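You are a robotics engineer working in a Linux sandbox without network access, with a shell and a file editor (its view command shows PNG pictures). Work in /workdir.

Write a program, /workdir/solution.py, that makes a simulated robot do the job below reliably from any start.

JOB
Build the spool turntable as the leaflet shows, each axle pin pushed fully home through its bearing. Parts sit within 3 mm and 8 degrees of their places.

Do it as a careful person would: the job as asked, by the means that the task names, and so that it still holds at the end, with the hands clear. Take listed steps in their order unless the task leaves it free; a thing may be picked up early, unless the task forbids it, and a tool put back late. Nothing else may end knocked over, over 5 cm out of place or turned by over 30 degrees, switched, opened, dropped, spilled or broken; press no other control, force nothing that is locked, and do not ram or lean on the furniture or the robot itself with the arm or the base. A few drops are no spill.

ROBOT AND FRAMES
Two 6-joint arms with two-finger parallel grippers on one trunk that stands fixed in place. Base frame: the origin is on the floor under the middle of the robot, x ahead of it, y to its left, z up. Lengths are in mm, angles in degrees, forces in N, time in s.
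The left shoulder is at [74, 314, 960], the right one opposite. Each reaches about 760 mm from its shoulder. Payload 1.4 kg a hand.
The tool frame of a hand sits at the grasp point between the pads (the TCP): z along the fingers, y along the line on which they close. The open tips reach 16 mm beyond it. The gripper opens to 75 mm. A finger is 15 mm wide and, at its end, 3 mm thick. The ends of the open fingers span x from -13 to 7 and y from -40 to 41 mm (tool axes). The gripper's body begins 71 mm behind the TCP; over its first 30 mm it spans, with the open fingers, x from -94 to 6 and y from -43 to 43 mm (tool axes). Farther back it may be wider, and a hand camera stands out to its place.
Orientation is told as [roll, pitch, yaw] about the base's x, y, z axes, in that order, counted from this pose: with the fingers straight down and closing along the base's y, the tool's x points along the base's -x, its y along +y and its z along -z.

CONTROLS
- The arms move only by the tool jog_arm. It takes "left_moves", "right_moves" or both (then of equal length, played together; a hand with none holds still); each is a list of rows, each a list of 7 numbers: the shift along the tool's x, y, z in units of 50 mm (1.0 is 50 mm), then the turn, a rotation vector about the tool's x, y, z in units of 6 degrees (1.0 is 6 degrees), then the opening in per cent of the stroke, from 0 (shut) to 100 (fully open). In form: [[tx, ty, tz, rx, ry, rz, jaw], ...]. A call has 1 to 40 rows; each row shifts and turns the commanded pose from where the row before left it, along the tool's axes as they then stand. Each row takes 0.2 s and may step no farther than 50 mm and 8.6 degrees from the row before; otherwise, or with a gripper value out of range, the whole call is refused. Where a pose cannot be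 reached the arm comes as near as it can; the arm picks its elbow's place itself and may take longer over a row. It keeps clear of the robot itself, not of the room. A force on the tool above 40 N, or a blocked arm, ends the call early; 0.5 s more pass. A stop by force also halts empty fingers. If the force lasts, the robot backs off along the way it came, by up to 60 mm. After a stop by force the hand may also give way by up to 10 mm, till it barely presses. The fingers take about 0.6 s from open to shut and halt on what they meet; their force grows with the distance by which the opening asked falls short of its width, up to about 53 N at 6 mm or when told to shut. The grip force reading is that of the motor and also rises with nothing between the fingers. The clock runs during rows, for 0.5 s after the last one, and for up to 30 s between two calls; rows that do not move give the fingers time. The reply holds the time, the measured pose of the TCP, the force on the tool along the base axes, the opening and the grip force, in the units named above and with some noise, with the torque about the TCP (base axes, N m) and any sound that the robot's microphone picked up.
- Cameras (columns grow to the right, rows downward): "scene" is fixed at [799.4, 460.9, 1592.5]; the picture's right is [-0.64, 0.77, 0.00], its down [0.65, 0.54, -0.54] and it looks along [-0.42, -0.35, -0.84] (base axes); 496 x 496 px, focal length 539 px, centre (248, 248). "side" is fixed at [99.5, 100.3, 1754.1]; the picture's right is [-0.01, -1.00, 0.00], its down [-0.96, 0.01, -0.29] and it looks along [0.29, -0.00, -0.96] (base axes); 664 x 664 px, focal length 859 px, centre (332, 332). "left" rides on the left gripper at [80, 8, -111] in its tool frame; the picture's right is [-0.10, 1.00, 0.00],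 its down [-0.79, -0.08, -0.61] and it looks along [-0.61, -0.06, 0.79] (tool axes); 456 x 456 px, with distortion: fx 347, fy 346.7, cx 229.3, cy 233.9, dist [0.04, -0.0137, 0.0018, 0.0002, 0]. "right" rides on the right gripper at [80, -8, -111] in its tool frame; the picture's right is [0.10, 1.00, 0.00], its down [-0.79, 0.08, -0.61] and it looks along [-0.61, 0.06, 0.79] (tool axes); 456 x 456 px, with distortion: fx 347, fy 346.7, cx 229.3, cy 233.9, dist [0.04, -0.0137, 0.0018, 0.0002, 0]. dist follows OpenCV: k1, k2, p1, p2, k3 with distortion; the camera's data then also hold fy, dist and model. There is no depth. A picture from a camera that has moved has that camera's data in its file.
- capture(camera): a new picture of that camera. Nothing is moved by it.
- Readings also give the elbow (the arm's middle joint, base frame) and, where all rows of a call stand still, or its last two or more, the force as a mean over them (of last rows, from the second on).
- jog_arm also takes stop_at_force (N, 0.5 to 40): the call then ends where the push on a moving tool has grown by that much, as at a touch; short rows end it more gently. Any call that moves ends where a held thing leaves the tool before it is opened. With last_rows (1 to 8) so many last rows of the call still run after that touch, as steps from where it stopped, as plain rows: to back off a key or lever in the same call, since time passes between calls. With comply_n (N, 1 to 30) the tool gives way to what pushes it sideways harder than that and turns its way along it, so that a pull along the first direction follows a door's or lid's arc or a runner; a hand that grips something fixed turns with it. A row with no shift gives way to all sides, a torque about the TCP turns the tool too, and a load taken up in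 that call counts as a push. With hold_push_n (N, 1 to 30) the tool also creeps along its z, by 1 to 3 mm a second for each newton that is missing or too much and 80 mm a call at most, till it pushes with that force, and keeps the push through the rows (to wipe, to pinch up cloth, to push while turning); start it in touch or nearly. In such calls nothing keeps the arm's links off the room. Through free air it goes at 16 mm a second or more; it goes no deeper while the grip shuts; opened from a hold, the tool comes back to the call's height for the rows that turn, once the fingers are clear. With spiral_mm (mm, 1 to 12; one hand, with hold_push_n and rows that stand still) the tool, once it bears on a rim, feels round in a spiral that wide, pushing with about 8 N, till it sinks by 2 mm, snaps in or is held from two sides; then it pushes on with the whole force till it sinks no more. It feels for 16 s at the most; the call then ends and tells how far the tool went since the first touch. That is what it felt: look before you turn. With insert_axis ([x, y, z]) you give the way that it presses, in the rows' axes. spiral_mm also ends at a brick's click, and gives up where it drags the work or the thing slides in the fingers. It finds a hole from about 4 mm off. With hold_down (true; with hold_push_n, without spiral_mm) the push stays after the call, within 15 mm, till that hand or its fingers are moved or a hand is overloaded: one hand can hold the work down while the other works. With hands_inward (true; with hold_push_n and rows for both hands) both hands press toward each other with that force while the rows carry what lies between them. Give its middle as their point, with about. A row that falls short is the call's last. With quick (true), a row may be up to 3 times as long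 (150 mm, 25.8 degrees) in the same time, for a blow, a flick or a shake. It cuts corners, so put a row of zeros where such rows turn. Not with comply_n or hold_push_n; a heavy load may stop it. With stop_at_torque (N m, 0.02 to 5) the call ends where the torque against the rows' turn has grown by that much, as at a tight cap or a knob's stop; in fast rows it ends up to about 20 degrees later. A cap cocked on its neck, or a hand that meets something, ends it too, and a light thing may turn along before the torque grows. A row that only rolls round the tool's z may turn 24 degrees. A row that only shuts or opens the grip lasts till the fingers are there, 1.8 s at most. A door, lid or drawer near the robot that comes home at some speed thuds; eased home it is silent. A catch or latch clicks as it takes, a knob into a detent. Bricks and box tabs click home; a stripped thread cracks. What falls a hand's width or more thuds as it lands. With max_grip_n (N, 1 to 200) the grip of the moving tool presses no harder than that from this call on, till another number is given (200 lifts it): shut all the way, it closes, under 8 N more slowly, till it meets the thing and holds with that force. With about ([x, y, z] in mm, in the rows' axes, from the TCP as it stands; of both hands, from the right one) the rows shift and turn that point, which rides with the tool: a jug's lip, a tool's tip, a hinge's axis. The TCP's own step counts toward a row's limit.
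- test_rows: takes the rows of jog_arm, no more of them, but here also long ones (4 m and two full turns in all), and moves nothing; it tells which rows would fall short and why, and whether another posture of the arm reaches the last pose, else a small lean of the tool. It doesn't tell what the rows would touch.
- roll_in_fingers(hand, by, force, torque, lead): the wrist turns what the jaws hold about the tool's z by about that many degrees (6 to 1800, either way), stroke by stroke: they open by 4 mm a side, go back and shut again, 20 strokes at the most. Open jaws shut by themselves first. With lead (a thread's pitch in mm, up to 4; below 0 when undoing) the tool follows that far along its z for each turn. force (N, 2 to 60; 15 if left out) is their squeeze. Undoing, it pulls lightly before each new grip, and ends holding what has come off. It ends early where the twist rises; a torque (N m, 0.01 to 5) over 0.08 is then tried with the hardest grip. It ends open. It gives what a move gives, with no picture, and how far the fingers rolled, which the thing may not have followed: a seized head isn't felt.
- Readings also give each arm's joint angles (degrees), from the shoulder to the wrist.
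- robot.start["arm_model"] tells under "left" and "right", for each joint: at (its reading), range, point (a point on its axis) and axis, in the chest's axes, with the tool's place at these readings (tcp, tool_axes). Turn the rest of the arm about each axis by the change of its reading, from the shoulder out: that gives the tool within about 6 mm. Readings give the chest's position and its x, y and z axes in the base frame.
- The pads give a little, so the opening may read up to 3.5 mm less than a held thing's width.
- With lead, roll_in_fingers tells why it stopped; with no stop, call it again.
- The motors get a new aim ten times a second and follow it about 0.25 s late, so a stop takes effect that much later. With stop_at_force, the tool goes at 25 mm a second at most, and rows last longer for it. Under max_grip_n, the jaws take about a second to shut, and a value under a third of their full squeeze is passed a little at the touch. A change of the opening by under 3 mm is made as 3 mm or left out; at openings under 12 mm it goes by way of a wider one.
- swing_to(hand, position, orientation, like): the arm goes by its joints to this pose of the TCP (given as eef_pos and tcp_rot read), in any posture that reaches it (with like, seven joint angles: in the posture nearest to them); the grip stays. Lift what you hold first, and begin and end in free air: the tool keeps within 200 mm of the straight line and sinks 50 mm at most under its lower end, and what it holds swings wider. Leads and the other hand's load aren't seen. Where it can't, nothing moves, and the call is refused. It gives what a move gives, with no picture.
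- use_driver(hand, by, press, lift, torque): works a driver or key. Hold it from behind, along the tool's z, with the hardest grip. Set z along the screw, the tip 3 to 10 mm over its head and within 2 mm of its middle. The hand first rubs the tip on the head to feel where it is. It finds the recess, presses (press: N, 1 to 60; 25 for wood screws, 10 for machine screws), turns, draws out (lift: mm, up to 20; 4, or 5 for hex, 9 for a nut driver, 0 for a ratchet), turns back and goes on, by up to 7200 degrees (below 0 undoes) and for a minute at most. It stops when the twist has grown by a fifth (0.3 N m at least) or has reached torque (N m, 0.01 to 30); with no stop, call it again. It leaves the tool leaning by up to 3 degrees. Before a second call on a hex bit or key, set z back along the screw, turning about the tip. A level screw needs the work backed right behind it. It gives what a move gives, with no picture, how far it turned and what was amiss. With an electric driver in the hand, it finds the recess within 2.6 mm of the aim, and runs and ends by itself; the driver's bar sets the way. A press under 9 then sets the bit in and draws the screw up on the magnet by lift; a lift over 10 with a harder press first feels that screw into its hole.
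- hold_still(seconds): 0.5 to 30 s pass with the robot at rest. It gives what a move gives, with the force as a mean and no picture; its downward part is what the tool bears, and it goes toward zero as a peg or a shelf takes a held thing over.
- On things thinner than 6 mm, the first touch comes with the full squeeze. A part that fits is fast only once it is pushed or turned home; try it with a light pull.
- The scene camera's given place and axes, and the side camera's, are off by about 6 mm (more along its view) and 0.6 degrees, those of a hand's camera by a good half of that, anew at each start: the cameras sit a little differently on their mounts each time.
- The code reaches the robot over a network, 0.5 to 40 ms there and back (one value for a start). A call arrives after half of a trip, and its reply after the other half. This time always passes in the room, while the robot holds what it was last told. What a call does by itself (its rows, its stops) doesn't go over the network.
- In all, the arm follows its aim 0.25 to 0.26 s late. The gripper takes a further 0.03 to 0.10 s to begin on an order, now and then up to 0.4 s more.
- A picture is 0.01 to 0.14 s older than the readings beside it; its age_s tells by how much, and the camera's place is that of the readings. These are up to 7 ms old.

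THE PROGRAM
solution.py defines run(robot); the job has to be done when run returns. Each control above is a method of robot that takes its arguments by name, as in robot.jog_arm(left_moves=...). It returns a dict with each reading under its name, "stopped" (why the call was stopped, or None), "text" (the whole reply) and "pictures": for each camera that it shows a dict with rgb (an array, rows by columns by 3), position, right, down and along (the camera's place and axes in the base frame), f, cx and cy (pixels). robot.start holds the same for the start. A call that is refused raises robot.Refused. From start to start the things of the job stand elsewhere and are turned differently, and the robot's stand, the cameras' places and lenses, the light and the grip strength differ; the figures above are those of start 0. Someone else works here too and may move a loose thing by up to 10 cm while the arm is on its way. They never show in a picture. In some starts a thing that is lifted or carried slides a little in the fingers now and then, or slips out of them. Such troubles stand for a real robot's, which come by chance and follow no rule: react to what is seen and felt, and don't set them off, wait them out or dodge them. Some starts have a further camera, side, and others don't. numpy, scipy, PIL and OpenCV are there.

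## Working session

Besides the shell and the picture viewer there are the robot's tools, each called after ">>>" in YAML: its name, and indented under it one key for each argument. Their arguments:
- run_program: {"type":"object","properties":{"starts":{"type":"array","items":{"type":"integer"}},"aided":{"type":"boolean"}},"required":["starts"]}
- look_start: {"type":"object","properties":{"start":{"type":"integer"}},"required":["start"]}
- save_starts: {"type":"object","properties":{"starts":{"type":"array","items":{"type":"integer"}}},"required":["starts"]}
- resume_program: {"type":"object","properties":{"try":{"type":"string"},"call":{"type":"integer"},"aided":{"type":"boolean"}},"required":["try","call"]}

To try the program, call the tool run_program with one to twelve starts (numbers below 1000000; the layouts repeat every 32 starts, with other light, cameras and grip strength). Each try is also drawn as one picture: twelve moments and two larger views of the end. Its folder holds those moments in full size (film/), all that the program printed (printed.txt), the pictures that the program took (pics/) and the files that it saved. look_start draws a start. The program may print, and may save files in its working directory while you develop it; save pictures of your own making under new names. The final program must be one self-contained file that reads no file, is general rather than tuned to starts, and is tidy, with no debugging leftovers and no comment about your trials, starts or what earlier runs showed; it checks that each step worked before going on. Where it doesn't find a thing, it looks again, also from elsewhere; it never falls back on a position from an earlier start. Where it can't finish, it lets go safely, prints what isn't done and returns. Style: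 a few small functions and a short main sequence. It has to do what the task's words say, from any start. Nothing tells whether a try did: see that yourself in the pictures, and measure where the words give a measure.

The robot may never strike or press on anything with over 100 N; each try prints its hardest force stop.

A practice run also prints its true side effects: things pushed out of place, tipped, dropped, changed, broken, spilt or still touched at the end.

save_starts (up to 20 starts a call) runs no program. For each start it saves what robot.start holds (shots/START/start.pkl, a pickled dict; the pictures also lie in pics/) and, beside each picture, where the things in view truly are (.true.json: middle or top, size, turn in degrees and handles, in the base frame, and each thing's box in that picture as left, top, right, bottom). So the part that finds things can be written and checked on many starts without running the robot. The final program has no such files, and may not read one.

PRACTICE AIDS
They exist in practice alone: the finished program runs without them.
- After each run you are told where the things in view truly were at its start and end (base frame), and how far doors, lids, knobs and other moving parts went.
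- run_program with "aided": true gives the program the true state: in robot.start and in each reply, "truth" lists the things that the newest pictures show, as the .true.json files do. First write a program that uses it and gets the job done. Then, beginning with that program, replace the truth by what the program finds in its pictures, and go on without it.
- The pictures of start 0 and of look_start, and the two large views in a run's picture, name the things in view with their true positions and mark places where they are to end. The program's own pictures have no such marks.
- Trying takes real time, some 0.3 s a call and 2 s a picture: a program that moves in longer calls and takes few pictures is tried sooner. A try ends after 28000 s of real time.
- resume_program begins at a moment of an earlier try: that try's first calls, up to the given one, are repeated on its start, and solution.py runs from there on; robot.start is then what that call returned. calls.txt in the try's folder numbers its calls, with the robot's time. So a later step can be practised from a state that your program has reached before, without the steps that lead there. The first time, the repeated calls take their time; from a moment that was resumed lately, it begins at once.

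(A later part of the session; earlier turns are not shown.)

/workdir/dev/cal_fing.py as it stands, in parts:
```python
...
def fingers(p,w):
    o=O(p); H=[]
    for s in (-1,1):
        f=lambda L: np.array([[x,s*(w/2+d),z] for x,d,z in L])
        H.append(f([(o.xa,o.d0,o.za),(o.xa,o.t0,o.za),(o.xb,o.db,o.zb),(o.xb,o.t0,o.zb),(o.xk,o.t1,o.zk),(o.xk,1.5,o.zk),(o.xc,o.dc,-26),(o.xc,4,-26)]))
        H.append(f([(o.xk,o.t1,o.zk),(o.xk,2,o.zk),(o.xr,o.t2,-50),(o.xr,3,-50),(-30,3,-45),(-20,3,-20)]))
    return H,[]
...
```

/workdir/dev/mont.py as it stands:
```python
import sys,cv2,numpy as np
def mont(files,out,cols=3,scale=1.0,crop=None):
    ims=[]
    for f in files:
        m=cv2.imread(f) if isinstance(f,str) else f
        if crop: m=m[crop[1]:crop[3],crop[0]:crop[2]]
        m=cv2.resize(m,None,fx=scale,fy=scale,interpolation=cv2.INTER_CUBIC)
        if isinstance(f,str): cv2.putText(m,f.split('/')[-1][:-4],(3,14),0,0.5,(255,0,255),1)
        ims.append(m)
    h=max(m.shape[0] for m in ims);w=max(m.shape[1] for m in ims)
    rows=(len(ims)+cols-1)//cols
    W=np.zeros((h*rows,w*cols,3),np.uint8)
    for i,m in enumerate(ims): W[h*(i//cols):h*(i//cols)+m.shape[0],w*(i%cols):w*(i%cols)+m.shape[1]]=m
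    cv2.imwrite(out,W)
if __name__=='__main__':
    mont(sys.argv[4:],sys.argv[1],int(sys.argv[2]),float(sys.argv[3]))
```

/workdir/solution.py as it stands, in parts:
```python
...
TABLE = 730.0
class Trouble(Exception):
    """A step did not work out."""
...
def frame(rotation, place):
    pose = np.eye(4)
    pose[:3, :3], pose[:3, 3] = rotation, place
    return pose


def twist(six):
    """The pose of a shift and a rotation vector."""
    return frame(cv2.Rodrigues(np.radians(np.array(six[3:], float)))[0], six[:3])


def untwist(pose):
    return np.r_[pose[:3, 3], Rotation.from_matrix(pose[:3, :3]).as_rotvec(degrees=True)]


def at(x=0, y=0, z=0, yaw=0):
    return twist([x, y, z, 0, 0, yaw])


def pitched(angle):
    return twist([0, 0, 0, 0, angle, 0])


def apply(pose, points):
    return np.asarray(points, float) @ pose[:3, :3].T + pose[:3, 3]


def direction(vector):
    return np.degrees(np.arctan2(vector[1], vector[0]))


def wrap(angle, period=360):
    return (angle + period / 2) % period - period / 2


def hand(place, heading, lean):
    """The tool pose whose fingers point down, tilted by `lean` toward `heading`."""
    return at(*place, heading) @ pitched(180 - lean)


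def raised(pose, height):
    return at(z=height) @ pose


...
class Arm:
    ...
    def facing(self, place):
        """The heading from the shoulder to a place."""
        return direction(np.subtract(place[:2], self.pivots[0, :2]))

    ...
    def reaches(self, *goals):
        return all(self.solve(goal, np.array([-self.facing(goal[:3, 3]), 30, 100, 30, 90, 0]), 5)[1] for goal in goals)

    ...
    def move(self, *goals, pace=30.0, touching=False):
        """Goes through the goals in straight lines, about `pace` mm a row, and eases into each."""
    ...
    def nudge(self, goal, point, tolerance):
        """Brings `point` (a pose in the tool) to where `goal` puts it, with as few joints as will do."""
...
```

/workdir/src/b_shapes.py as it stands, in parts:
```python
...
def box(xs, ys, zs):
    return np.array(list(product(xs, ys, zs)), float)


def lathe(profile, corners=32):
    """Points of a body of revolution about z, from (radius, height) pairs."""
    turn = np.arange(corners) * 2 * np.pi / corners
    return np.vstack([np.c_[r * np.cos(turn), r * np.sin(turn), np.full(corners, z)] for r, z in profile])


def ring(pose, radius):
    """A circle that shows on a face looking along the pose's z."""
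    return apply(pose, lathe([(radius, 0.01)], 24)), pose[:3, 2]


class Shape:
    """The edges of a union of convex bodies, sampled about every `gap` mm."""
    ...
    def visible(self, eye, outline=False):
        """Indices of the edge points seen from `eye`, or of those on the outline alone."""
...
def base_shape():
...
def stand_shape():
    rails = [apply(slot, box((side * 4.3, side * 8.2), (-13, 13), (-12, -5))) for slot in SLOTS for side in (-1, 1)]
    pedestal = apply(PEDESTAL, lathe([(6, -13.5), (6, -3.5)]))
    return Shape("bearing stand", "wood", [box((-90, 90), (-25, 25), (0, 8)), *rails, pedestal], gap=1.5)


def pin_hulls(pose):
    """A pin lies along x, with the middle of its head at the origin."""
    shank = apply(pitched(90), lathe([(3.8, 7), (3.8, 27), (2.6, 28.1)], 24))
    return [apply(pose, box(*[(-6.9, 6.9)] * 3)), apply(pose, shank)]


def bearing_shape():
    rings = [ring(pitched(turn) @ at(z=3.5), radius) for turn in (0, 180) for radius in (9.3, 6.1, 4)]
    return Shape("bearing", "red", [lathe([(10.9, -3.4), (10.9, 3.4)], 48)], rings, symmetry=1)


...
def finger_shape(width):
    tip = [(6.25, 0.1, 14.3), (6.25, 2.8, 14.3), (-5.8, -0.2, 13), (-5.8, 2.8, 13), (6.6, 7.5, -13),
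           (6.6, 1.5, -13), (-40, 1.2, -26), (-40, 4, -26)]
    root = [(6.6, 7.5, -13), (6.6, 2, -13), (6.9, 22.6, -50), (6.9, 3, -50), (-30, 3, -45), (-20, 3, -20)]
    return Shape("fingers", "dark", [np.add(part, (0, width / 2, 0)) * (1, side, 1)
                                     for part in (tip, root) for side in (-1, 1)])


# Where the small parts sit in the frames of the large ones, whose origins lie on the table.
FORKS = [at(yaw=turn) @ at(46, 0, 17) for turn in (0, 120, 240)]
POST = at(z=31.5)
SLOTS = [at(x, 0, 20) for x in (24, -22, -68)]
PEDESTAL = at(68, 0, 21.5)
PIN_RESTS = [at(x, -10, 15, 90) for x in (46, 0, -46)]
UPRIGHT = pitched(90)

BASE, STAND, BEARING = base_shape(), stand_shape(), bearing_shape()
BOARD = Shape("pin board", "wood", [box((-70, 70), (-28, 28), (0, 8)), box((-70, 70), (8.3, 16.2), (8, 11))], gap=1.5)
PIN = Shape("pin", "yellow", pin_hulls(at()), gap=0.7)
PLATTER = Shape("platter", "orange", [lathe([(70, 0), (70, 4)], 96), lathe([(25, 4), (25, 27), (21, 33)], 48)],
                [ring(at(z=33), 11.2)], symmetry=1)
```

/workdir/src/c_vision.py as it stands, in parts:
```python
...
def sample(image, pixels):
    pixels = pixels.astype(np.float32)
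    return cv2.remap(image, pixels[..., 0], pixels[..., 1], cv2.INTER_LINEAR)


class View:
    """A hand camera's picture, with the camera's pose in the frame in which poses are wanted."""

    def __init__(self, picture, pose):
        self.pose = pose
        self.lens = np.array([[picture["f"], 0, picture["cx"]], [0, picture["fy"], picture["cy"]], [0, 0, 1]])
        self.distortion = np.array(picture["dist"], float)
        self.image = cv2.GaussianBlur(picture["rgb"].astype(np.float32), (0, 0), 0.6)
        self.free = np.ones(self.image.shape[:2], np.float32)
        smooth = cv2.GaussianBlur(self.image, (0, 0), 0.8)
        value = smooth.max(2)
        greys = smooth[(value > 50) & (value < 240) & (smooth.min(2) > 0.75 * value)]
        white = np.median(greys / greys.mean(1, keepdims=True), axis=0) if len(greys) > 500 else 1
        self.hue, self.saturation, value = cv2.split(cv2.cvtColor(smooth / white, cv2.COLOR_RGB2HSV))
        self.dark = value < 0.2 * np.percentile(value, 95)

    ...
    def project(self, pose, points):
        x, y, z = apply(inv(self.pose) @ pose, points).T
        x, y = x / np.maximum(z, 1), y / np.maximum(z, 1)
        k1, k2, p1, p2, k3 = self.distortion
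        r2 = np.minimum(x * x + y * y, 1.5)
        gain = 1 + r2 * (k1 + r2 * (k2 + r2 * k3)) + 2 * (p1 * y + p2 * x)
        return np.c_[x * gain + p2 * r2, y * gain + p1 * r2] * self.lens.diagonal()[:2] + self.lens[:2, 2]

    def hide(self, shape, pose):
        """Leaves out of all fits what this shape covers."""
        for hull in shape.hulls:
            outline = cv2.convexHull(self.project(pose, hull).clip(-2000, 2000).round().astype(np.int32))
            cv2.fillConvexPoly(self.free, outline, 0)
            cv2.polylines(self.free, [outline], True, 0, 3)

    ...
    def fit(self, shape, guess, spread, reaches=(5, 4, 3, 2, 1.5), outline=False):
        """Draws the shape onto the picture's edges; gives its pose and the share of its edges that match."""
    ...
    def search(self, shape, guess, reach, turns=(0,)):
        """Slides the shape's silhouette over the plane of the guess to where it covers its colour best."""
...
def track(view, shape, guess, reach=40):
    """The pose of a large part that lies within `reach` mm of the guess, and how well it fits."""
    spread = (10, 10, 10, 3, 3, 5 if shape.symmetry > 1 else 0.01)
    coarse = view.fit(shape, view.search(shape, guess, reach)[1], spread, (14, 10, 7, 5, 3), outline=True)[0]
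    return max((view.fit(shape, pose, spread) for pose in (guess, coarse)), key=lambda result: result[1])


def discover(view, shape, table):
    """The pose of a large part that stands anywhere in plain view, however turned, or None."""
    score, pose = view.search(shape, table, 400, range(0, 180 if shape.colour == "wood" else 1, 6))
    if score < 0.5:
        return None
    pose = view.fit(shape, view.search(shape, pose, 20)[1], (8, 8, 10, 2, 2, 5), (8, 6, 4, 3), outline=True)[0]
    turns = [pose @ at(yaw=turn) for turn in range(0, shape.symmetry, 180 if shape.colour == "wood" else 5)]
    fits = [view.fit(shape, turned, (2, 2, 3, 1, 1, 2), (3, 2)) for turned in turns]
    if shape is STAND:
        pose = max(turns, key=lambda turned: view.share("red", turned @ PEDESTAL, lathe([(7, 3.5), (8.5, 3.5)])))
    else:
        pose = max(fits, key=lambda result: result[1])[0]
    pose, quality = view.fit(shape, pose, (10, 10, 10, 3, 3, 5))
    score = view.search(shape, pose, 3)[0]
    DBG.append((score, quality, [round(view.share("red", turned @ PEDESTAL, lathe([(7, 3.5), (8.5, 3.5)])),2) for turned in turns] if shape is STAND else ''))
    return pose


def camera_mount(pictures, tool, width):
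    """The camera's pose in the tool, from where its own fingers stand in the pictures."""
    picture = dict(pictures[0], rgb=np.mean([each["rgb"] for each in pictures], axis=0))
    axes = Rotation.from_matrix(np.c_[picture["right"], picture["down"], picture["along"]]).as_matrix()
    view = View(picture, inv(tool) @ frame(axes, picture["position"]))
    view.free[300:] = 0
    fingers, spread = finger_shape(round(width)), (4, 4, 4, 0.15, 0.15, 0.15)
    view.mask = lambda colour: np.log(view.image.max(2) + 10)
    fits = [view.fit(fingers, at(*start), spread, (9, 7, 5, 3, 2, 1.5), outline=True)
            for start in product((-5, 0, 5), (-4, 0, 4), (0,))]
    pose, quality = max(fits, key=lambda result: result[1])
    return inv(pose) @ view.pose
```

```bash
cd /workdir && python3 - <<'EOF'
s=open('src/c_vision.py').read()
a=s.index('def discover'); b=s.index('def camera_mount')
s=s[:a]+'''def marks(view, shape, pose):
    """How plainly a holder shows the parts that tell it from the other one, and its two ends apart."""
    if shape is STAND:
        return view.share("red", pose @ PEDESTAL, lathe([(7, 3.5), (8.5, 3.5)]))
    if shape is BOARD:
        return max(view.share("yellow", pose @ rest, box((-4, 0, 4), (-4, 0, 4), (0, 7))) for rest in PIN_RESTS)
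    return 0.0


def discover(view, shape, table):
    """The pose of a large part that stands anywhere in plain view, however turned, or None."""
    wooden = shape.colour == "wood"
    score, pose = view.search(shape, table, 400, range(0, 180, 6) if wooden else (0,))
    if score < 0.55:
        return None
    pose = view.fit(shape, view.search(shape, pose, 20)[1], (8, 8, 10, 2, 2, 5), (8, 6, 4, 3), outline=True)[0]
    fits = [view.fit(shape, pose @ at(yaw=turn), (2, 2, 3, 1, 1, 2), (3, 2))
            for turn in range(0, shape.symmetry, 180 if wooden else 5)]
    pose = max(fits, key=lambda fit: fit[1] + marks(view, shape, fit[0]))[0]
    pose, quality = view.fit(shape, pose, (10, 10, 10, 3, 3, 5))
    score = view.search(shape, pose, 3)[0]
    whole = score > 0.66 and marks(view, shape, pose) > 0.1 if wooden else score > 0.85
    return pose if whole and quality > 0.5 and pose[0, 3] < (760 if wooden else 690) else None


'''+s[b:]
s=s.replace('''def camera_mount(pictures, tool, width):
    """The camera's pose in the tool, from where its own fingers stand in the pictures."""
    picture = dict(pictures[0], rgb=np.mean([each["rgb"] for each in pictures], axis=0))
''','''def camera_mount(picture, tool, width):
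    """The camera's pose in the tool, from where its own fingers stand in the picture."""
''').replace('''    pose, quality = max(fits, key=lambda result: result[1])
    return inv(pose) @ view.pose''','''    return inv(max(fits, key=lambda fit: fit[1])[0]) @ view.pose''').replace("key=lambda result: result[1]","key=lambda fit: fit[1]")
open('src/c_vision.py','w').write(s)
s=open('src/b_shapes.py').read()
s=s.replace('''def bearing_shape():
    rings = [ring(pitched(turn) @ at(z=3.5), radius) for turn in (0, 180) for radius in (9.3, 6.1, 4)]
    return Shape("bearing", "red", [lathe([(10.9, -3.4), (10.9, 3.4)], 48)], rings, symmetry=1)
''','''def bearing_shape(name, pose):
    rings = [ring(pose @ pitched(turn) @ at(z=3.5), radius) for turn in (0, 180) for radius in (9.3, 6.1, 4)]
    return Shape(name, "red", [apply(pose, lathe([(10.9, -3.4), (10.9, 3.4)], 48))], rings, symmetry=1)
''')
s=s.replace('''def pin_hulls(pose):
    """A pin lies along x, with the middle of its head at the origin."""
    shank = apply(pitched(90), lathe([(3.8, 7), (3.8, 27), (2.6, 28.1)], 24))
    return [apply(pose, box(*[(-6.9, 6.9)] * 3)), apply(pose, shank)]
''','''def pin_shape():
    """A pin lies along x, with the middle of its head at the origin."""
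    shank = apply(pitched(90), lathe([(3.8, 7), (3.8, 27), (2.6, 28.1)], 24))
    return Shape("pin", "yellow", [box(*[(-6.9, 6.9)] * 3), shank], gap=0.7)
''')
s=s.replace("box((side * 4.3, side * 8.2), (-13, 13), (-12, -5))","box((-13, 13), (side * 4.3, side * 8.2), (-12, -5))")
a=s.index('# Where the small')
s=s[:a]+'''# Where the small parts sit in the frames of the large ones, whose origins lie on the table.
FORKS = [at(yaw=turn) @ at(46, 0, 17) for turn in (0, 120, 240)]
POST = at(z=31.5)
SLOTS = [at(x, 0, 20, 90) for x in (24, -22, -68)]
PEDESTAL = at(68, 0, 21.5)
PIN_RESTS = [at(x, -10, 15, 90) for x in (46, 0, -46)]

BASE, STAND, PIN = base_shape(), stand_shape(), pin_shape()
WHEEL = bearing_shape("upright bearing", twist([0, 0, 0, 90, 0, 0]))
BEARING = bearing_shape("flat bearing", at())
BOARD = Shape("pin board", "wood", [box((-70, 70), (-28, 28), (0, 8)), box((-70, 70), (8.3, 16.2), (8, 11))], gap=1.5)
PLATTER = Shape("platter", "orange", [lathe([(70, 0), (70, 4)], 96), lathe([(25, 4), (25, 27), (21, 33)], 48)],
                [ring(at(z=33), 11.2)], symmetry=1)


'''
open('src/b_shapes.py','w').write(s)
EOF
cat > src/e_hands.py <<'EOF'
# ---------------------------------------------------------------- seeing hands

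TIP = np.array([4, 0, 14.5])    # the end of the fingers, in the tool's axes
LIFT = 60                       # how far over its work a hand travels
LEANS = (15, 20, 25, 30, 35, 40, 44)
PARKS = {"left": ((270, 380, 960), 0, 5), "right": ((270, -380, 960), 0, 5)}
VANTAGES = {"left": [((320, 220, 1000), 0, 10), ((350, 40, 1000), -20, 12), ((440, 180, 980), 0, 15),
                     ((250, 200, 1000), -10, 0), ((400, 330, 990), 0, 10), ((430, -40, 990), -20, 25)],
            "right": [((340, -220, 1000), 0, 10), ((390, -60, 990), 15, 15), ((270, -150, 1000), 10, 0),
                      ((420, -300, 990), 0, 12), ((300, -40, 1000), 25, 5)]}


def pinch(ahead, up, lean, heading=0):
    """The tool pose that has the ends of the fingers so far ahead of the origin and above it."""
    return at(yaw=heading) @ hand((ahead, 0, up), 0, lean) @ at(*-TIP)


class Hand(Arm):
    """An arm with its camera. Its readings are off by some degrees, so it keeps its own map of the parts."""

    def __init__(self, robot, side):
        super().__init__(robot, side)
        self.mount, self.known, self.held, self.in_hand = None, {}, None, None

    def look(self):
        picture = self.robot.capture(camera=self.side)["pictures"][self.side]
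        if self.mount is None:
            self.mount = camera_mount(picture, self.pose, self.width)
        view = View(picture, self.pose @ self.mount)
        view.free[365:] = 0
        view.hide(finger_shape(round(self.width)), self.pose)
        if self.held:
            self.check_held(view)
        return view

    def check_held(self, view):
        """Follows the held part as it sits, or slides, between the fingers."""
        pose, quality = view.fit(self.held, self.pose @ self.in_hand, (3, 0.5, 3, 1, 5, 1))
        self.in_hand = inv(self.pose) @ pose
        view.hide(self.held, pose)

    def locate(self, shape):
        """Takes a picture and finds in it a large part that is about where it was last seen."""
        view = self.look()
        pose, quality = track(view, shape, self.known[shape])
        if quality < 0.35:
            del self.known[shape]
            raise Trouble(f"the {shape.name} is not where it was")
        self.known[shape] = pose
        return view

    def survey(self, *shapes):
        """Looks over the table, from one place after another, till these large parts are known."""
        for vantage in VANTAGES[self.side] * 2:
            missing = [shape for shape in shapes if shape not in self.known]
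            if not missing:
                return
            self.travel(hand(*vantage))
            view = self.look()
            middle = view.pose[:3, :3] @ (0, -0.3, 1)
            table = at(*view.pose[:3, 3] + middle * (TABLE - view.pose[2, 3]) / middle[2])
            found = {shape: discover(view, shape, table) for shape in missing}
            self.known.update({shape: pose for shape, pose in found.items() if pose is not None})
        raise Trouble(f"the {missing[0].name} is not to be seen")

    def rise(self):
        if self.pose[2, 3] < TABLE + 75:
            self.move(raised(self.pose, LIFT), pace=15)

    def travel(self, goal):
        self.rise()
        self.move(goal, pace=25 if self.held else 40)

    def park(self):
        self.travel(hand(*PARKS[self.side]))

    def choose(self, site, options):
        """The first of these tool poses (in the site's frame) that the arm reaches, also from above."""
        for option in options:
            if self.reaches(site @ option, raised(site @ option, LIFT)):
                return option
        raise Trouble(f"the {self.side} hand cannot reach {site[:3, 3].round()}")

    def come_over(self, shape, site, offset):
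        """Travels to above a tool pose at a site of a large part, and looks at the part from there."""
        for _ in range(3):
            goal = self.known[shape] @ site @ offset
            self.travel(raised(goal, LIFT))
            view = self.locate(shape)
            if norm((self.known[shape] @ site @ offset - goal)[:3, 3]) < 30:
                return view
        raise Trouble(f"the {shape.name} does not stay in its place")

    def steer(self, shape, site, offset, tolerance, above=5):
        """Moves till the picture shows the tool at `offset()` from the site; the tolerance is in the site's axes."""
        self.move(raised(self.known[shape] @ site @ offset(), above), pace=12)
        for _ in range(10):
            self.locate(shape)
            goal, point = self.known[shape] @ site @ offset(), inv(offset())
            error = untwist(inv(self.pose @ point) @ goal @ point)
            if (abs(error) < tolerance).all():
                return goal
            if norm(error[:3]) > 25:
                break
            if norm(error[:3]) > 4:
                self.move(goal, pace=4)
            self.nudge(goal, point, 0.75 * np.array(tolerance))
        raise Trouble(f"the {self.side} hand did not get into line with the {shape.name}")

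    def clamp(self, size, force=200):
        """Shuts the fingers on something of this size."""
        if not size[0] < self.grip(0, force) < size[1]:
            self.grip(min(75, size[1] + 15))
            raise Trouble(f"the {self.side} hand missed its grip")

    def let_go(self, opening):
        self.grip(opening)
        self.held = None


EOF
cat > src/f_steps.py <<'EOF'
# ---------------------------------------------------------------- steps

def work_spot(left, right):
    """A place for the base, near its own, that is free of the other parts and suits both arms."""
    base = left.known[BASE][:3, 3]
    others = np.vstack([apply(arm.known[shape], shape.points)
                        for arm, shape in ((left, STAND), (left, BOARD), (right, PLATTER))])
    front = min(others[:, 0].min(), base[0] - BASE.radius) + BASE.radius

    def cost(spot):
        room = norm(others[:, :2] - spot[:2], axis=1).min()
        far_left, far_right = (norm(spot[:2] - arm.pivots[0, :2]) for arm in (left, right))
        return (0.2 * norm(spot - base) + 10 * max(0, 105 - room) + 5 * max(0, front - spot[0])
                + max(0, far_left - 470) + max(0, far_right - 520) + max(0, 400 - far_left))

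    return min((base + (x, y, 0) for x, y in product(range(-160, 161, 10), repeat=2)), key=cost)


def shift_plans(arm, shift, turn):
    """Grips on the base's cone with which this arm can shift and turn it."""
    base = arm.known[BASE]
    goal = at(*shift) @ base @ at(yaw=turn)
    middle = arm.facing(base[:3, 3]) - direction(base[:3, 0]) - turn / 2
    grips = (pinch(-4, 23, lean, middle + aside) for lean in LEANS[:5] for aside in (0, -15, 15))
    return (grip for grip in grips if arm.reaches(goal @ grip, raised(goal @ grip, LIFT), base @ grip))


def shift_base(arm, shift, turn):
    """Lifts the base a little by its cone, and sets it down shifted and turned."""
    grip = arm.choose(arm.known[BASE], shift_plans(arm, shift, turn))
    arm.grip(34)
    arm.come_over(BASE, at(), grip)
    arm.steer(BASE, at(), lambda: grip, (2, 2, 1.5, 2, 2, 5))
    arm.clamp((4, 20), 25)
    start, in_hand = arm.known[BASE], inv(arm.pose) @ arm.known[BASE]
    way = [at(*np.multiply(shift, share)) @ start @ at(0, 0, height, turn * share) @ inv(in_hand)
           for share, height in ((0, 14), (0.33, 14), (0.67, 14), (1, 14), (1, 1))]
    arm.move(*way, pace=14)
    arm.grip(34)
    arm.known[BASE] = arm.pose @ in_hand
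    arm.rise()
    arm.locate(BASE)


def fork_turn(left, fork, spot):
    """The turn of the base that makes this fork face the left shoulder."""
    return wrap(left.facing(spot) + 180 - direction((left.known[BASE] @ fork)[:3, 0]))


def set_base(left, right):
    spot = work_spot(left, right)
    shift, turn = spot - left.known[BASE][:3, 3], wrap(fork_turn(left, FORKS[0], spot), 120)
    if norm(shift) < 15 and abs(turn) < 12:
        return
    if next(shift_plans(left, shift, turn), None) is not None:
        shift_base(left, shift, turn)
    else:
        left.park()
        right.survey(BASE)
        shift_base(right, shift, turn)
        right.park()
        left.known[BASE] = at(*shift) @ left.known[BASE] @ at(yaw=turn)


def pick(arm, part, holder, site, grips, size):
    """Takes a small part from its site on a holder."""
    grip = arm.choose(arm.known[holder] @ site, grips)
    arm.grip(size + 18)
    arm.come_over(holder, site, grip)
    arm.steer(holder, site, lambda: grip, (1.2, 1.2, 1.2, 1.5, 2.5, 2))
    in_hand = inv(arm.pose) @ arm.known[holder] @ site
    arm.clamp((size - 4, size + 1.5))
    in_hand[1, 3] = 0
    arm.held, arm.in_hand = part, in_hand
    arm.rise()


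def place_wheel(left, fork):
    """Lowers the held bearing into the fork till the fingers are just over its walls, and lets it go."""
    centred = lambda: at(*-left.in_hand[:3, 3])
    poses = [hand((0, 0, 0), heading, lean) @ centred() for lean in LEANS for heading in (90, -90)]
    axes = frame(left.choose(left.known[BASE] @ fork, poses)[:3, :3], 0)
    offset = lambda: axes @ centred()
    left.come_over(BASE, fork @ at(z=21), offset())
    goal = left.steer(BASE, fork @ at(z=21), offset, (0.5, 1.2, 1.5, 2, 1.5, 1.5))
    depth = 21 - 9 + apply(offset(), TIP)[2]
    down = left.known[BASE][:3, 2] * -depth
    left.move(at(*down) @ goal, pace=2.5, touching=True)
    print("wheel short", (at(*down) @ goal - left.pose)[:3, 3])
    left.let_go(22)
    left.rise()
    left.locate(BASE)


EOF
cat > dev/trace.py <<'EOF'
import pickle, time, os
np.set_printoptions(suppress=True,linewidth=200,precision=2)
LOG=[]; VIEWS=[]; SPY=[]
class Spy:
    def __init__(s,r): s._r=r; s.start=r.start; s.Refused=r.Refused; s.n=0; s.truth=r.start.get('truth'); LOG.append(('start',dict(r.start),None)); SPY.append(s)
    def __getattr__(s,name):
        f=getattr(s._r,name)
        def g(**k):
            rep=f(**k); s.n+=1; LOG.append(('cap' if name=='capture' else name,dict(rep),k))
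            if rep.get('truth'): s.truth=rep['truth']
            if rep.get('stopped'): say('   STOPPED',name,rep['stopped'])
            return rep
        return g
_log=open('trace.txt','w')
def say(*a): print(f'[{SPY[0].n}]',*a,file=_log,flush=True)
def thing(tr,n): return [t for t in tr if t['name']==n]
def overlay(view,items,scale=2):
    m=cv2.resize((255*(view.image[:380,:,::-1].clip(0,255)/255.)**.75).astype(np.uint8),None,fx=scale,fy=scale,interpolation=cv2.INTER_CUBIC)
    for k,(shape,T,q) in enumerate(items):
        i=shape.visible(apply(inv(T),view.pose[:3,3]))
        if not len(i): continue
        px=view.project(T,shape.points[i]); fr=sample(view.free,px[None])[0]
        for u,f in zip((px+.5)*scale-.5,fr):
            if abs(u).max()<5000 and (f>.99 or shape.radius<40): cv2.circle(m,(int(u[0]*16),int(u[1]*16)),7,(255,0,255) if shape.radius>40 else (255,0,0),-1,cv2.LINE_AA,4)
        cv2.putText(m,f'{shape.name} {q:.2f}',(3,m.shape[0]-30-22*k),0,.7,(0,255,0),2)
    cv2.putText(m,f'call {view.n}',(3,m.shape[0]-6),0,.7,(0,255,0),2)
    return m
def save():
    os.makedirs('ov',exist_ok=True)
    for v in VIEWS: cv2.imwrite(f'ov/{v.n:04d}.jpg',overlay(v,v.items))
    pickle.dump(LOG,open('log.pkl','wb')); pickle.dump([(v.n,v.pose,v.tool,v.width,[(s.name,T,q) for s,T,q in v.items]) for v in VIEWS],open('fits.pkl','wb'))
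def hook(owner,name,after=None,before=None):
    f=owner[name] if isinstance(owner,dict) else getattr(owner,name)
    def g(*a,**k):
        if before: before(*a,**k)
        try: r=f(*a,**k)
        except Trouble as e:
            if not hasattr(e,'said'): e.said=1; say('TROUBLE in',name,':',e)
            raise
        if after: after(r,*a,**k)
        return r
    if isinstance(owner,dict): owner[name]=g
    else: setattr(owner,name,g)
def pose6(T): return np.r_[T[:3,3],Rotation.from_matrix(T[:3,:3]).as_euler('xyz',degrees=True)].round(1)
if 'Hand' in globals():
    def _v(r,v,*a): v.items=[]; v.n=SPY[0].n; v.last=None
    hook(View,'__init__',_v)
    def _f(r,v,shape,*a,**k): v.last=(shape,*r)
    hook(View,'fit',_f)
    def _l(r,h): r.tool=h.pose; r.width=h.width; VIEWS.append(r)
    hook(Hand,'look',_l)
    def _t(r,v,shape,guess,*a,**k): v.items.append((shape,*r)); say(f'  track {shape.name} q{r[1]:.2f}',pose6(r[0]),'moved',untwist(inv(guess)@r[0]).round(1))
    hook(globals(),'track',_t)
    def _d(r,v,shape,*a):
        say('  discover',shape.name,None if r is None else pose6(r))
        if r is not None: v.items.append((shape,r,v.last[2]))
    hook(globals(),'discover',_d)
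    def _h(r,h,v): v.items.append((h.held,h.pose@h.in_hand,v.last[2])); say(f'  held {h.held.name} q{v.last[2]:.2f}',pose6(pitched(180)@h.in_hand),'w',h.width)
    hook(Hand,'check_held',_h)
    hook(Arm,'grip',lambda r,h,w,*a: say(f'  grip {h.side} {w} -> {r}',h.reply[h.side+'_gripper_force']))
    hook(Arm,'nudge',lambda r,h,g,p,t: say('  nudged to',untwist(inv(h.pose@p)@g@p).round(1)),lambda h,g,p,t: say('  nudge from',untwist(inv(h.pose@p)@g@p).round(1)))
    hook(Hand,'steer',lambda r,h,s,site,off,*a,**k: say('  steered',untwist(inv(h.pose@inv(off()))@r@inv(off())).round(1),'lean',round(np.degrees(np.arccos(-h.pose[2,2])))))
    for _n in ('shift_base','pick','place_wheel','set_base','insert_pin','squeeze_pin','place_bearing','place_platter','hold_base'):
        if _n in globals(): hook(globals(),_n,None,lambda *a,_n=_n,**k: say('==',_n,[getattr(x,'name',getattr(x,'side',np.round(x,0) if isinstance(x,(float,np.ndarray)) and np.size(x)<4 else '')) for x in a]))
EOF
cat > dev/m1.py <<'EOF'
def run(robot):
    robot=Spy(robot)
    try:
        left,right=Hand(robot,'left'),Hand(robot,'right')
        left.park(); right.survey(PLATTER); right.park(); left.survey(BASE,STAND,BOARD)
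        set_base(left,right)
        for slot,fork in zip(SLOTS,FORKS):
            pick(left,WHEEL,STAND,slot,[pinch(-4,2,lean,heading) for lean in LEANS for heading in (0,180)],7)
            place_wheel(left,fork)
            say([t['centre'] for t in robot.truth if 'skate' in t['name'] or 'teal' in t['name']])
    finally: save()
EOF
cat > mk.sh <<'EOF'
#!/bin/bash
cat src/[a-f]_*.py dev/trace.py dev/$1.py > solution.py && python3 -c "import ast;ast.parse(open('solution.py').read())"
EOF
chmod +x mk.sh; ./mk.sh m1
```

```text
(no output)
```

>>> run_program:
  starts: [0]
  aided: true

```text
start 0: the program ran to its end; ended at 193 s after 102 calls; force stops 0; side effects: none; picture: runs/012_start0/film.png
truly, at the start (base frame, mm): teal turntable base middle [433.0, 41.0, 748.0], turned 139.0 degrees; skate bearing middle [495.0, 321.0, 750.0], turned -142.0 degrees; yellow axle pin middle [364.0, 288.0, 745.0], turned -74.0 degrees; skate bearing middle [498.0, 275.0, 750.0], turned -143.0 degrees; yellow axle pin middle [377.0, 243.0, 745.0], turned -74.0 degrees; skate bearing middle [501.0, 229.0, 750.0], turned -143.0 degrees; yellow axle pin middle [389.0, 199.0, 745.0], turned -74.0 degrees; skate bearing middle [503.0, 186.0, 751.0], turned -87.0 degrees; orange spool platter middle [535.0, -220.0, 746.0], turned 80.0 degrees; pin board middle [376.0, 243.0, 736.0], turned -74.0 degrees; red scrap tray middle [510.0, 570.0, 741.0], turned -90.0 degrees; knurled collar middle [400.0, 750.0, 736.0], turned -90.0 degrees; blue silicone sock middle [470.0, 700.0, 744.0], turned -90.0 degrees; bearing stand middle [499.0, 253.0, 741.0], turned -87.0 degrees
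truly, at the end (base frame, mm): teal turntable base middle [430.0, 43.0, 748.0], turned 176.0 degrees; skate bearing middle [472.0, 63.0, 747.0], turned 116.0 degrees; yellow axle pin middle [364.0, 288.0, 745.0], turned -74.0 degrees; skate bearing middle [427.0, -4.0, 747.0], turned -4.0 degrees; yellow axle pin middle [377.0, 243.0, 745.0], turned -74.0 degrees; skate bearing middle [393.0, 69.0, 747.0], turned 56.0 degrees; yellow axle pin middle [389.0, 199.0, 745.0], turned -74.0 degrees; skate bearing middle [503.0, 186.0, 751.0], turned -87.0 degrees; orange spool platter middle [535.0, -220.0, 746.0], turned 80.0 degrees; bearing stand middle [499.0, 253.0, 741.0], turned -86.0 degrees; pin board middle [376.0, 243.0, 736.0], turned -74.0 degrees; turntable leaflet middle [729.0, 235.0, 863.0], turned -90.0 degrees; winder leaflet middle [731.0, -190.0, 863.0], turned 90.0 degrees
wheel short [-0.31 -0.26 -0.75]
wheel short [0.72 0.38 0.03]
wheel short [ 0.65 -0.83 -0.51]
```

```bash
cd /workdir; cat runs/012_start0/trace.txt | cut -c1-170 | head -150
```

```text
[3]   discover platter [ 549.5 -205.5  739.3    2.3   -3.1   -0.5]
[6]   discover base [437.6  36.1 735.   -1.6   0.8 108.6]
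[6]   discover bearing stand [506.7 247.3 736.4   1.9  -0.2 -87.6]
[6]   discover pin board [383.8 239.  732.9  -1.6   0.2 104.8]
[6] == set_base ['left', 'right']
[6] == shift_base ['left', array([0., 0., 0.]), np.float64(36.0)]
[7]   grip left 34 -> 33.5 0.0
[9]   track base q0.76 [436.   31.5 734.2  -1.5   1.6 108.7] moved [-3.8  3.1 -0.8  0.1  0.8  0.1]
[11]   track base q0.80 [434.1  31.6 734.3  -1.5   1.6 108.6] moved [ 0.7  1.7  0.2  0.  -0.  -0. ]
[12]   nudge from [-0.5 -1.2 -0.4  0.1 -0.   0. ]
[12]   nudged to [-0.5 -1.2 -0.4  0.1 -0.   0. ]
[13]   track base q0.79 [433.2  31.1 734.2  -1.5   1.5 108.6] moved [-0.2  1.  -0.1 -0.  -0.  -0. ]
[13]   steered [-0.7 -0.3 -0.5  0.1 -0.1  0. ] lean 17
[14]   grip left 0 -> 12.9 23.9
[16]   grip left 34 -> 33.5 0.1
[18]   track base q0.78 [432.4  32.7 734.8  -0.1   2.1 144.8] moved [-1.  -0.5  0.4  0.1  0.5  0. ]
[18] == pick ['left', 'upright bearing', 'bearing stand', '', '', '']
[19]   grip left 25 -> 24.6 0.0
[21]   track bearing stand q0.66 [503.6 251.7 732.5   1.5   0.2 -87.2] moved [-4.5 -3.  -3.8 -0.3  0.4  0.4]
[23]   track bearing stand q0.62 [501.5 251.5 732.1   1.6   0.4 -87. ] moved [ 0.2 -2.1 -0.3  0.1  0.2  0.1]
[24]   nudge from [-0.2 -0.5  1.3 -0.1 -0.1  0. ]
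[30]   nudged to [-0.1 -0.   1.  -0.1 -0.   0.3]
[31]   track bearing stand q0.58 [501.2 250.  732.3   1.7   0.5 -87.1] moved [ 1.5 -0.3  0.2  0.1  0.  -0.1]
[31]   nudge from [-0.5 -1.5  1.2 -0.1 -0.1  0.2]
[37]   nudged to [-0.5 -0.5  1.1  0.8 -0.3  0. ]
[38]   track bearing stand q0.60 [501.3 251.4 732.3   1.6   0.4 -86.9] moved [-1.4  0.1 -0.1 -0.1 -0.1  0.2]
[38]   steered [-0.2  0.9  1.   0.7 -0.2  0.2] lean 16
[39]   grip left 0 -> 6.6 52.8
[40] == place_wheel ['left', '']
[42]   held upright bearing q0.71 [ -0.3   0.  -16.3   0.6  14.8   0.1] w 6.6
[42]   track base q0.74 [434.3  31.6 735.3  -0.1   2.5 144.7] moved [-2.2 -0.2  0.4 -0.   0.4 -0.1]
[44]   held upright bearing q0.84 [ -0.2   0.1 -16.5   0.4  14.9  -0.1] w 6.6
[44]   track base q0.77 [432.6  32.5 735.1  -0.2   2.4 144.8] moved [ 1.9  0.2 -0.1 -0.1 -0.1  0.1]
[45]   nudge from [-1.2  0.1  0.7 -0.  -0.   0.1]
[47]   nudged to [-0.1  0.5  0.3 -0.1 -0.3  1.1]
[48]   held upright bearing q0.76 [ -0.4   0.4 -16.2   0.5  14.9  -0.2] w 6.6
[48]   track base q0.80 [432.7  33.4 735.2  -0.2   2.4 144.8] moved [ 0.5 -0.8  0.2  0.  -0.   0. ]
[48]   nudge from [ 0.7 -0.   0.3 -0.  -0.3  1.1]
[49]   nudged to [-0.1 -0.1  0.2  0.  -0.1 -0. ]
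[50]   held upright bearing q0.56 [ -0.5   0.5 -16.    0.7  14.9  -0.2] w 6.6
[50]   track base q0.79 [432.7  33.4 735.3  -0.2   2.4 144.9] moved [-0.   0.1  0.1 -0.   0.   0. ]
[50]   steered [ 0.   0.2  0.1 -0.  -0.1  0. ] lean 15
[52]   grip left 22 -> 22.6 0.0
[54]   track base q0.77 [434.7  33.2 735.2  -0.2   2.5 144.8] moved [-1.7 -1.1 -0.2  0.   0.1 -0.1]
[54] [[431.0, 43.0, 748.0], [495.0, 320.0, 750.0], [498.0, 274.0, 750.0], [393.0, 69.0, 747.0], [503.0, 185.0, 751.0]]
[54] == pick ['left', 'upright bearing', 'bearing stand', '', '', '']
[55]   grip left 25 -> 25.4 0.0
[57]   track bearing stand q0.65 [502.8 252.1 731.6   1.6   0.5 -87.2] moved [-0.6  1.5 -0.8 -0.   0.1 -0.3]
[59]   track bearing stand q0.60 [500.9 252.  731.7   1.6   0.3 -87.3] moved [-0.  -1.9  0.2 -0.  -0.3 -0.1]
[60]   nudge from [-1.2  0.6  0.4  0.1  0.1  0.3]
[61]   nudged to [ 0.  -0.5  0.3 -0.2 -0.1 -0.3]
[62]   track bearing stand q0.61 [500.8 251.7 731.6   1.6   0.4 -87.2] moved [ 0.3 -0.2 -0.   0.   0.1  0.1]
[62]   steered [-0.2 -0.9  0.3 -0.1 -0.1 -0.2] lean 17
[63]   grip left 0 -> 6.2 52.8
[64] == place_wheel ['left', '']
[66]   held upright bearing q0.73 [ -0.4   0.1 -17.2  -0.2  14.9  -0.3] w 6.2
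[66]   track base q0.73 [432.8  31.7 734.4   0.1   2.1 144.9] moved [ 0.7  2.4 -0.8  0.3 -0.4  0.1]
[68]   held upright bearing q0.84 [ -0.5   0.1 -17.1  -0.3  14.9  -0.6] w 6.2
[68]   track base q0.75 [431.4  32.1 734.3   0.2   2.  144.9] moved [ 1.5  0.5 -0.1  0.1 -0.1 -0. ]
[69]   nudge from [-0.5 -0.2 -0.7 -0.3  0.1  0. ]
[70]   nudged to [-0.2 -0.3 -0.8 -0.3 -0.1  0.4]
[71]   held upright bearing q0.78 [ -0.5   0.  -17.1  -0.6  14.9  -0.8] w 6.2
[71]   track base q0.74 [430.6  31.9 734.2   0.1   1.9 144.9] moved [ 0.5  0.6 -0.1 -0.1 -0.   0. ]
[71]   steered [ 0.1 -1.  -1.1 -0.3  0.   0.4] lean 17
[73]   grip left 22 -> 22.2 0.0
[75]   track base q0.73 [431.6  30.5 734.7   0.1   2.  144.8] moved [-1.6  0.6  0.5  0.   0.1 -0.1]
[75] [[431.0, 43.0, 748.0], [495.0, 321.0, 750.0], [427.0, -4.0, 747.0], [393.0, 69.0, 747.0], [503.0, 186.0, 751.0]]
[75] == pick ['left', 'upright bearing', 'bearing stand', '', '', '']
[76]   grip left 25 -> 25.4 0.2
[78]   track bearing stand q0.67 [502.2 254.5 730.8   1.6   0.6 -87.3] moved [-2.8  1.5 -0.9 -0.   0.2 -0.1]
[80]   track bearing stand q0.67 [500.2 253.7 730.5   1.7   0.7 -87.4] moved [ 0.7 -2.  -0.2  0.1  0.1 -0.1]
[81]   nudge from [-0.6 -0.8 -0.5 -0.  -0.1 -0.1]
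[81]   nudged to [-0.6 -0.8 -0.5 -0.  -0.1 -0.1]
[82]   track bearing stand q0.64 [500.4 254.  730.6   1.6   0.7 -87.2] moved [-0.3  0.2  0.1 -0.1  0.   0.2]
[82]   steered [-0.6 -0.5 -0.4  0.  -0.   0.1] lean 17
[83]   grip left 0 -> 6.2 53.2
[84] == place_wheel ['left', '']
[86]   held upright bearing q0.78 [ -1.1  -0.1 -17.5  -0.1  15.   -0. ] w 6.2
[86]   track base q0.71 [435.1  35.1 733.1  -0.4   2.2 144.8] moved [-0.2 -5.8 -1.7 -0.5  0.1  0. ]
[88]   held upright bearing q0.82 [ -1.1  -0.1 -17.4  -0.3  15.1  -0.2] w 6.2
[88]   track base q0.74 [433.6  35.9 732.8  -0.5   2.  144.9] moved [ 1.7  0.3 -0.2 -0.1 -0.1  0.1]
[89]   nudge from [0.8 0.2 0.9 0.1 0.1 0.3]
[91]   nudged to [ 0.2 -0.3  0.7  0.1  0.2  0.5]
[92]   held upright bearing q0.65 [ -1.5   0.3 -17.    0.   15.1  -0.3] w 6.2
[92]   track base q0.75 [432.4  34.9 733.   -0.5   2.1 144.8] moved [ 0.4  1.4  0.2 -0.   0.  -0.1]
[92]   nudge from [-1.7 -1.2  0.7  0.1  0.2  0.4]
[95]   nudged to [-0.  -0.3  0.4  0.5 -0.6  0. ]
[96]   held upright bearing q0.74 [ -1.3   0.1 -17.1  -0.4  15.2  -0.5] w 6.2
[96]   track base q0.74 [433.1  35.7 733.2  -0.5   2.1 144.8] moved [-0.1 -1.   0.2 -0.   0.   0.1]
[96]   nudge from [ 1.1  0.4  0.7  0.5 -0.6  0.1]
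[97]   nudged to [ 0.1 -0.2  0.8  0.2 -0.4 -0. ]
[98]   held upright bearing q0.57 [ -1.3   0.1 -17.2  -0.4  15.2  -0.5] w 6.2
[98]   track base q0.74 [433.   35.5 733.1  -0.5   2.  144.8] moved [-0.   0.2 -0.1  0.  -0.1  0. ]
[98]   steered [-0.1 -0.3  0.7  0.3 -0.3  0. ] lean 17
[100]   grip left 22 -> 22.2 0.1
[102]   track base q0.72 [434.   34.9 732.9  -0.5   2.2 144.8] moved [-1.2 -0.1 -0.2  0.   0.1 -0. ]
[102] [[430.0, 43.0, 748.0], [472.0, 63.0, 747.0], [427.0, -4.0, 747.0], [393.0, 69.0, 747.0], [503.0, 186.0, 751.0]]
```

```bash
cd /workdir; python3 dev/mont.py pics/m1.png 3 0.7 runs/012_start0/ov/{0006,0013,0038,0042,0050,0054}.jpg
```

```text
(no output)
```

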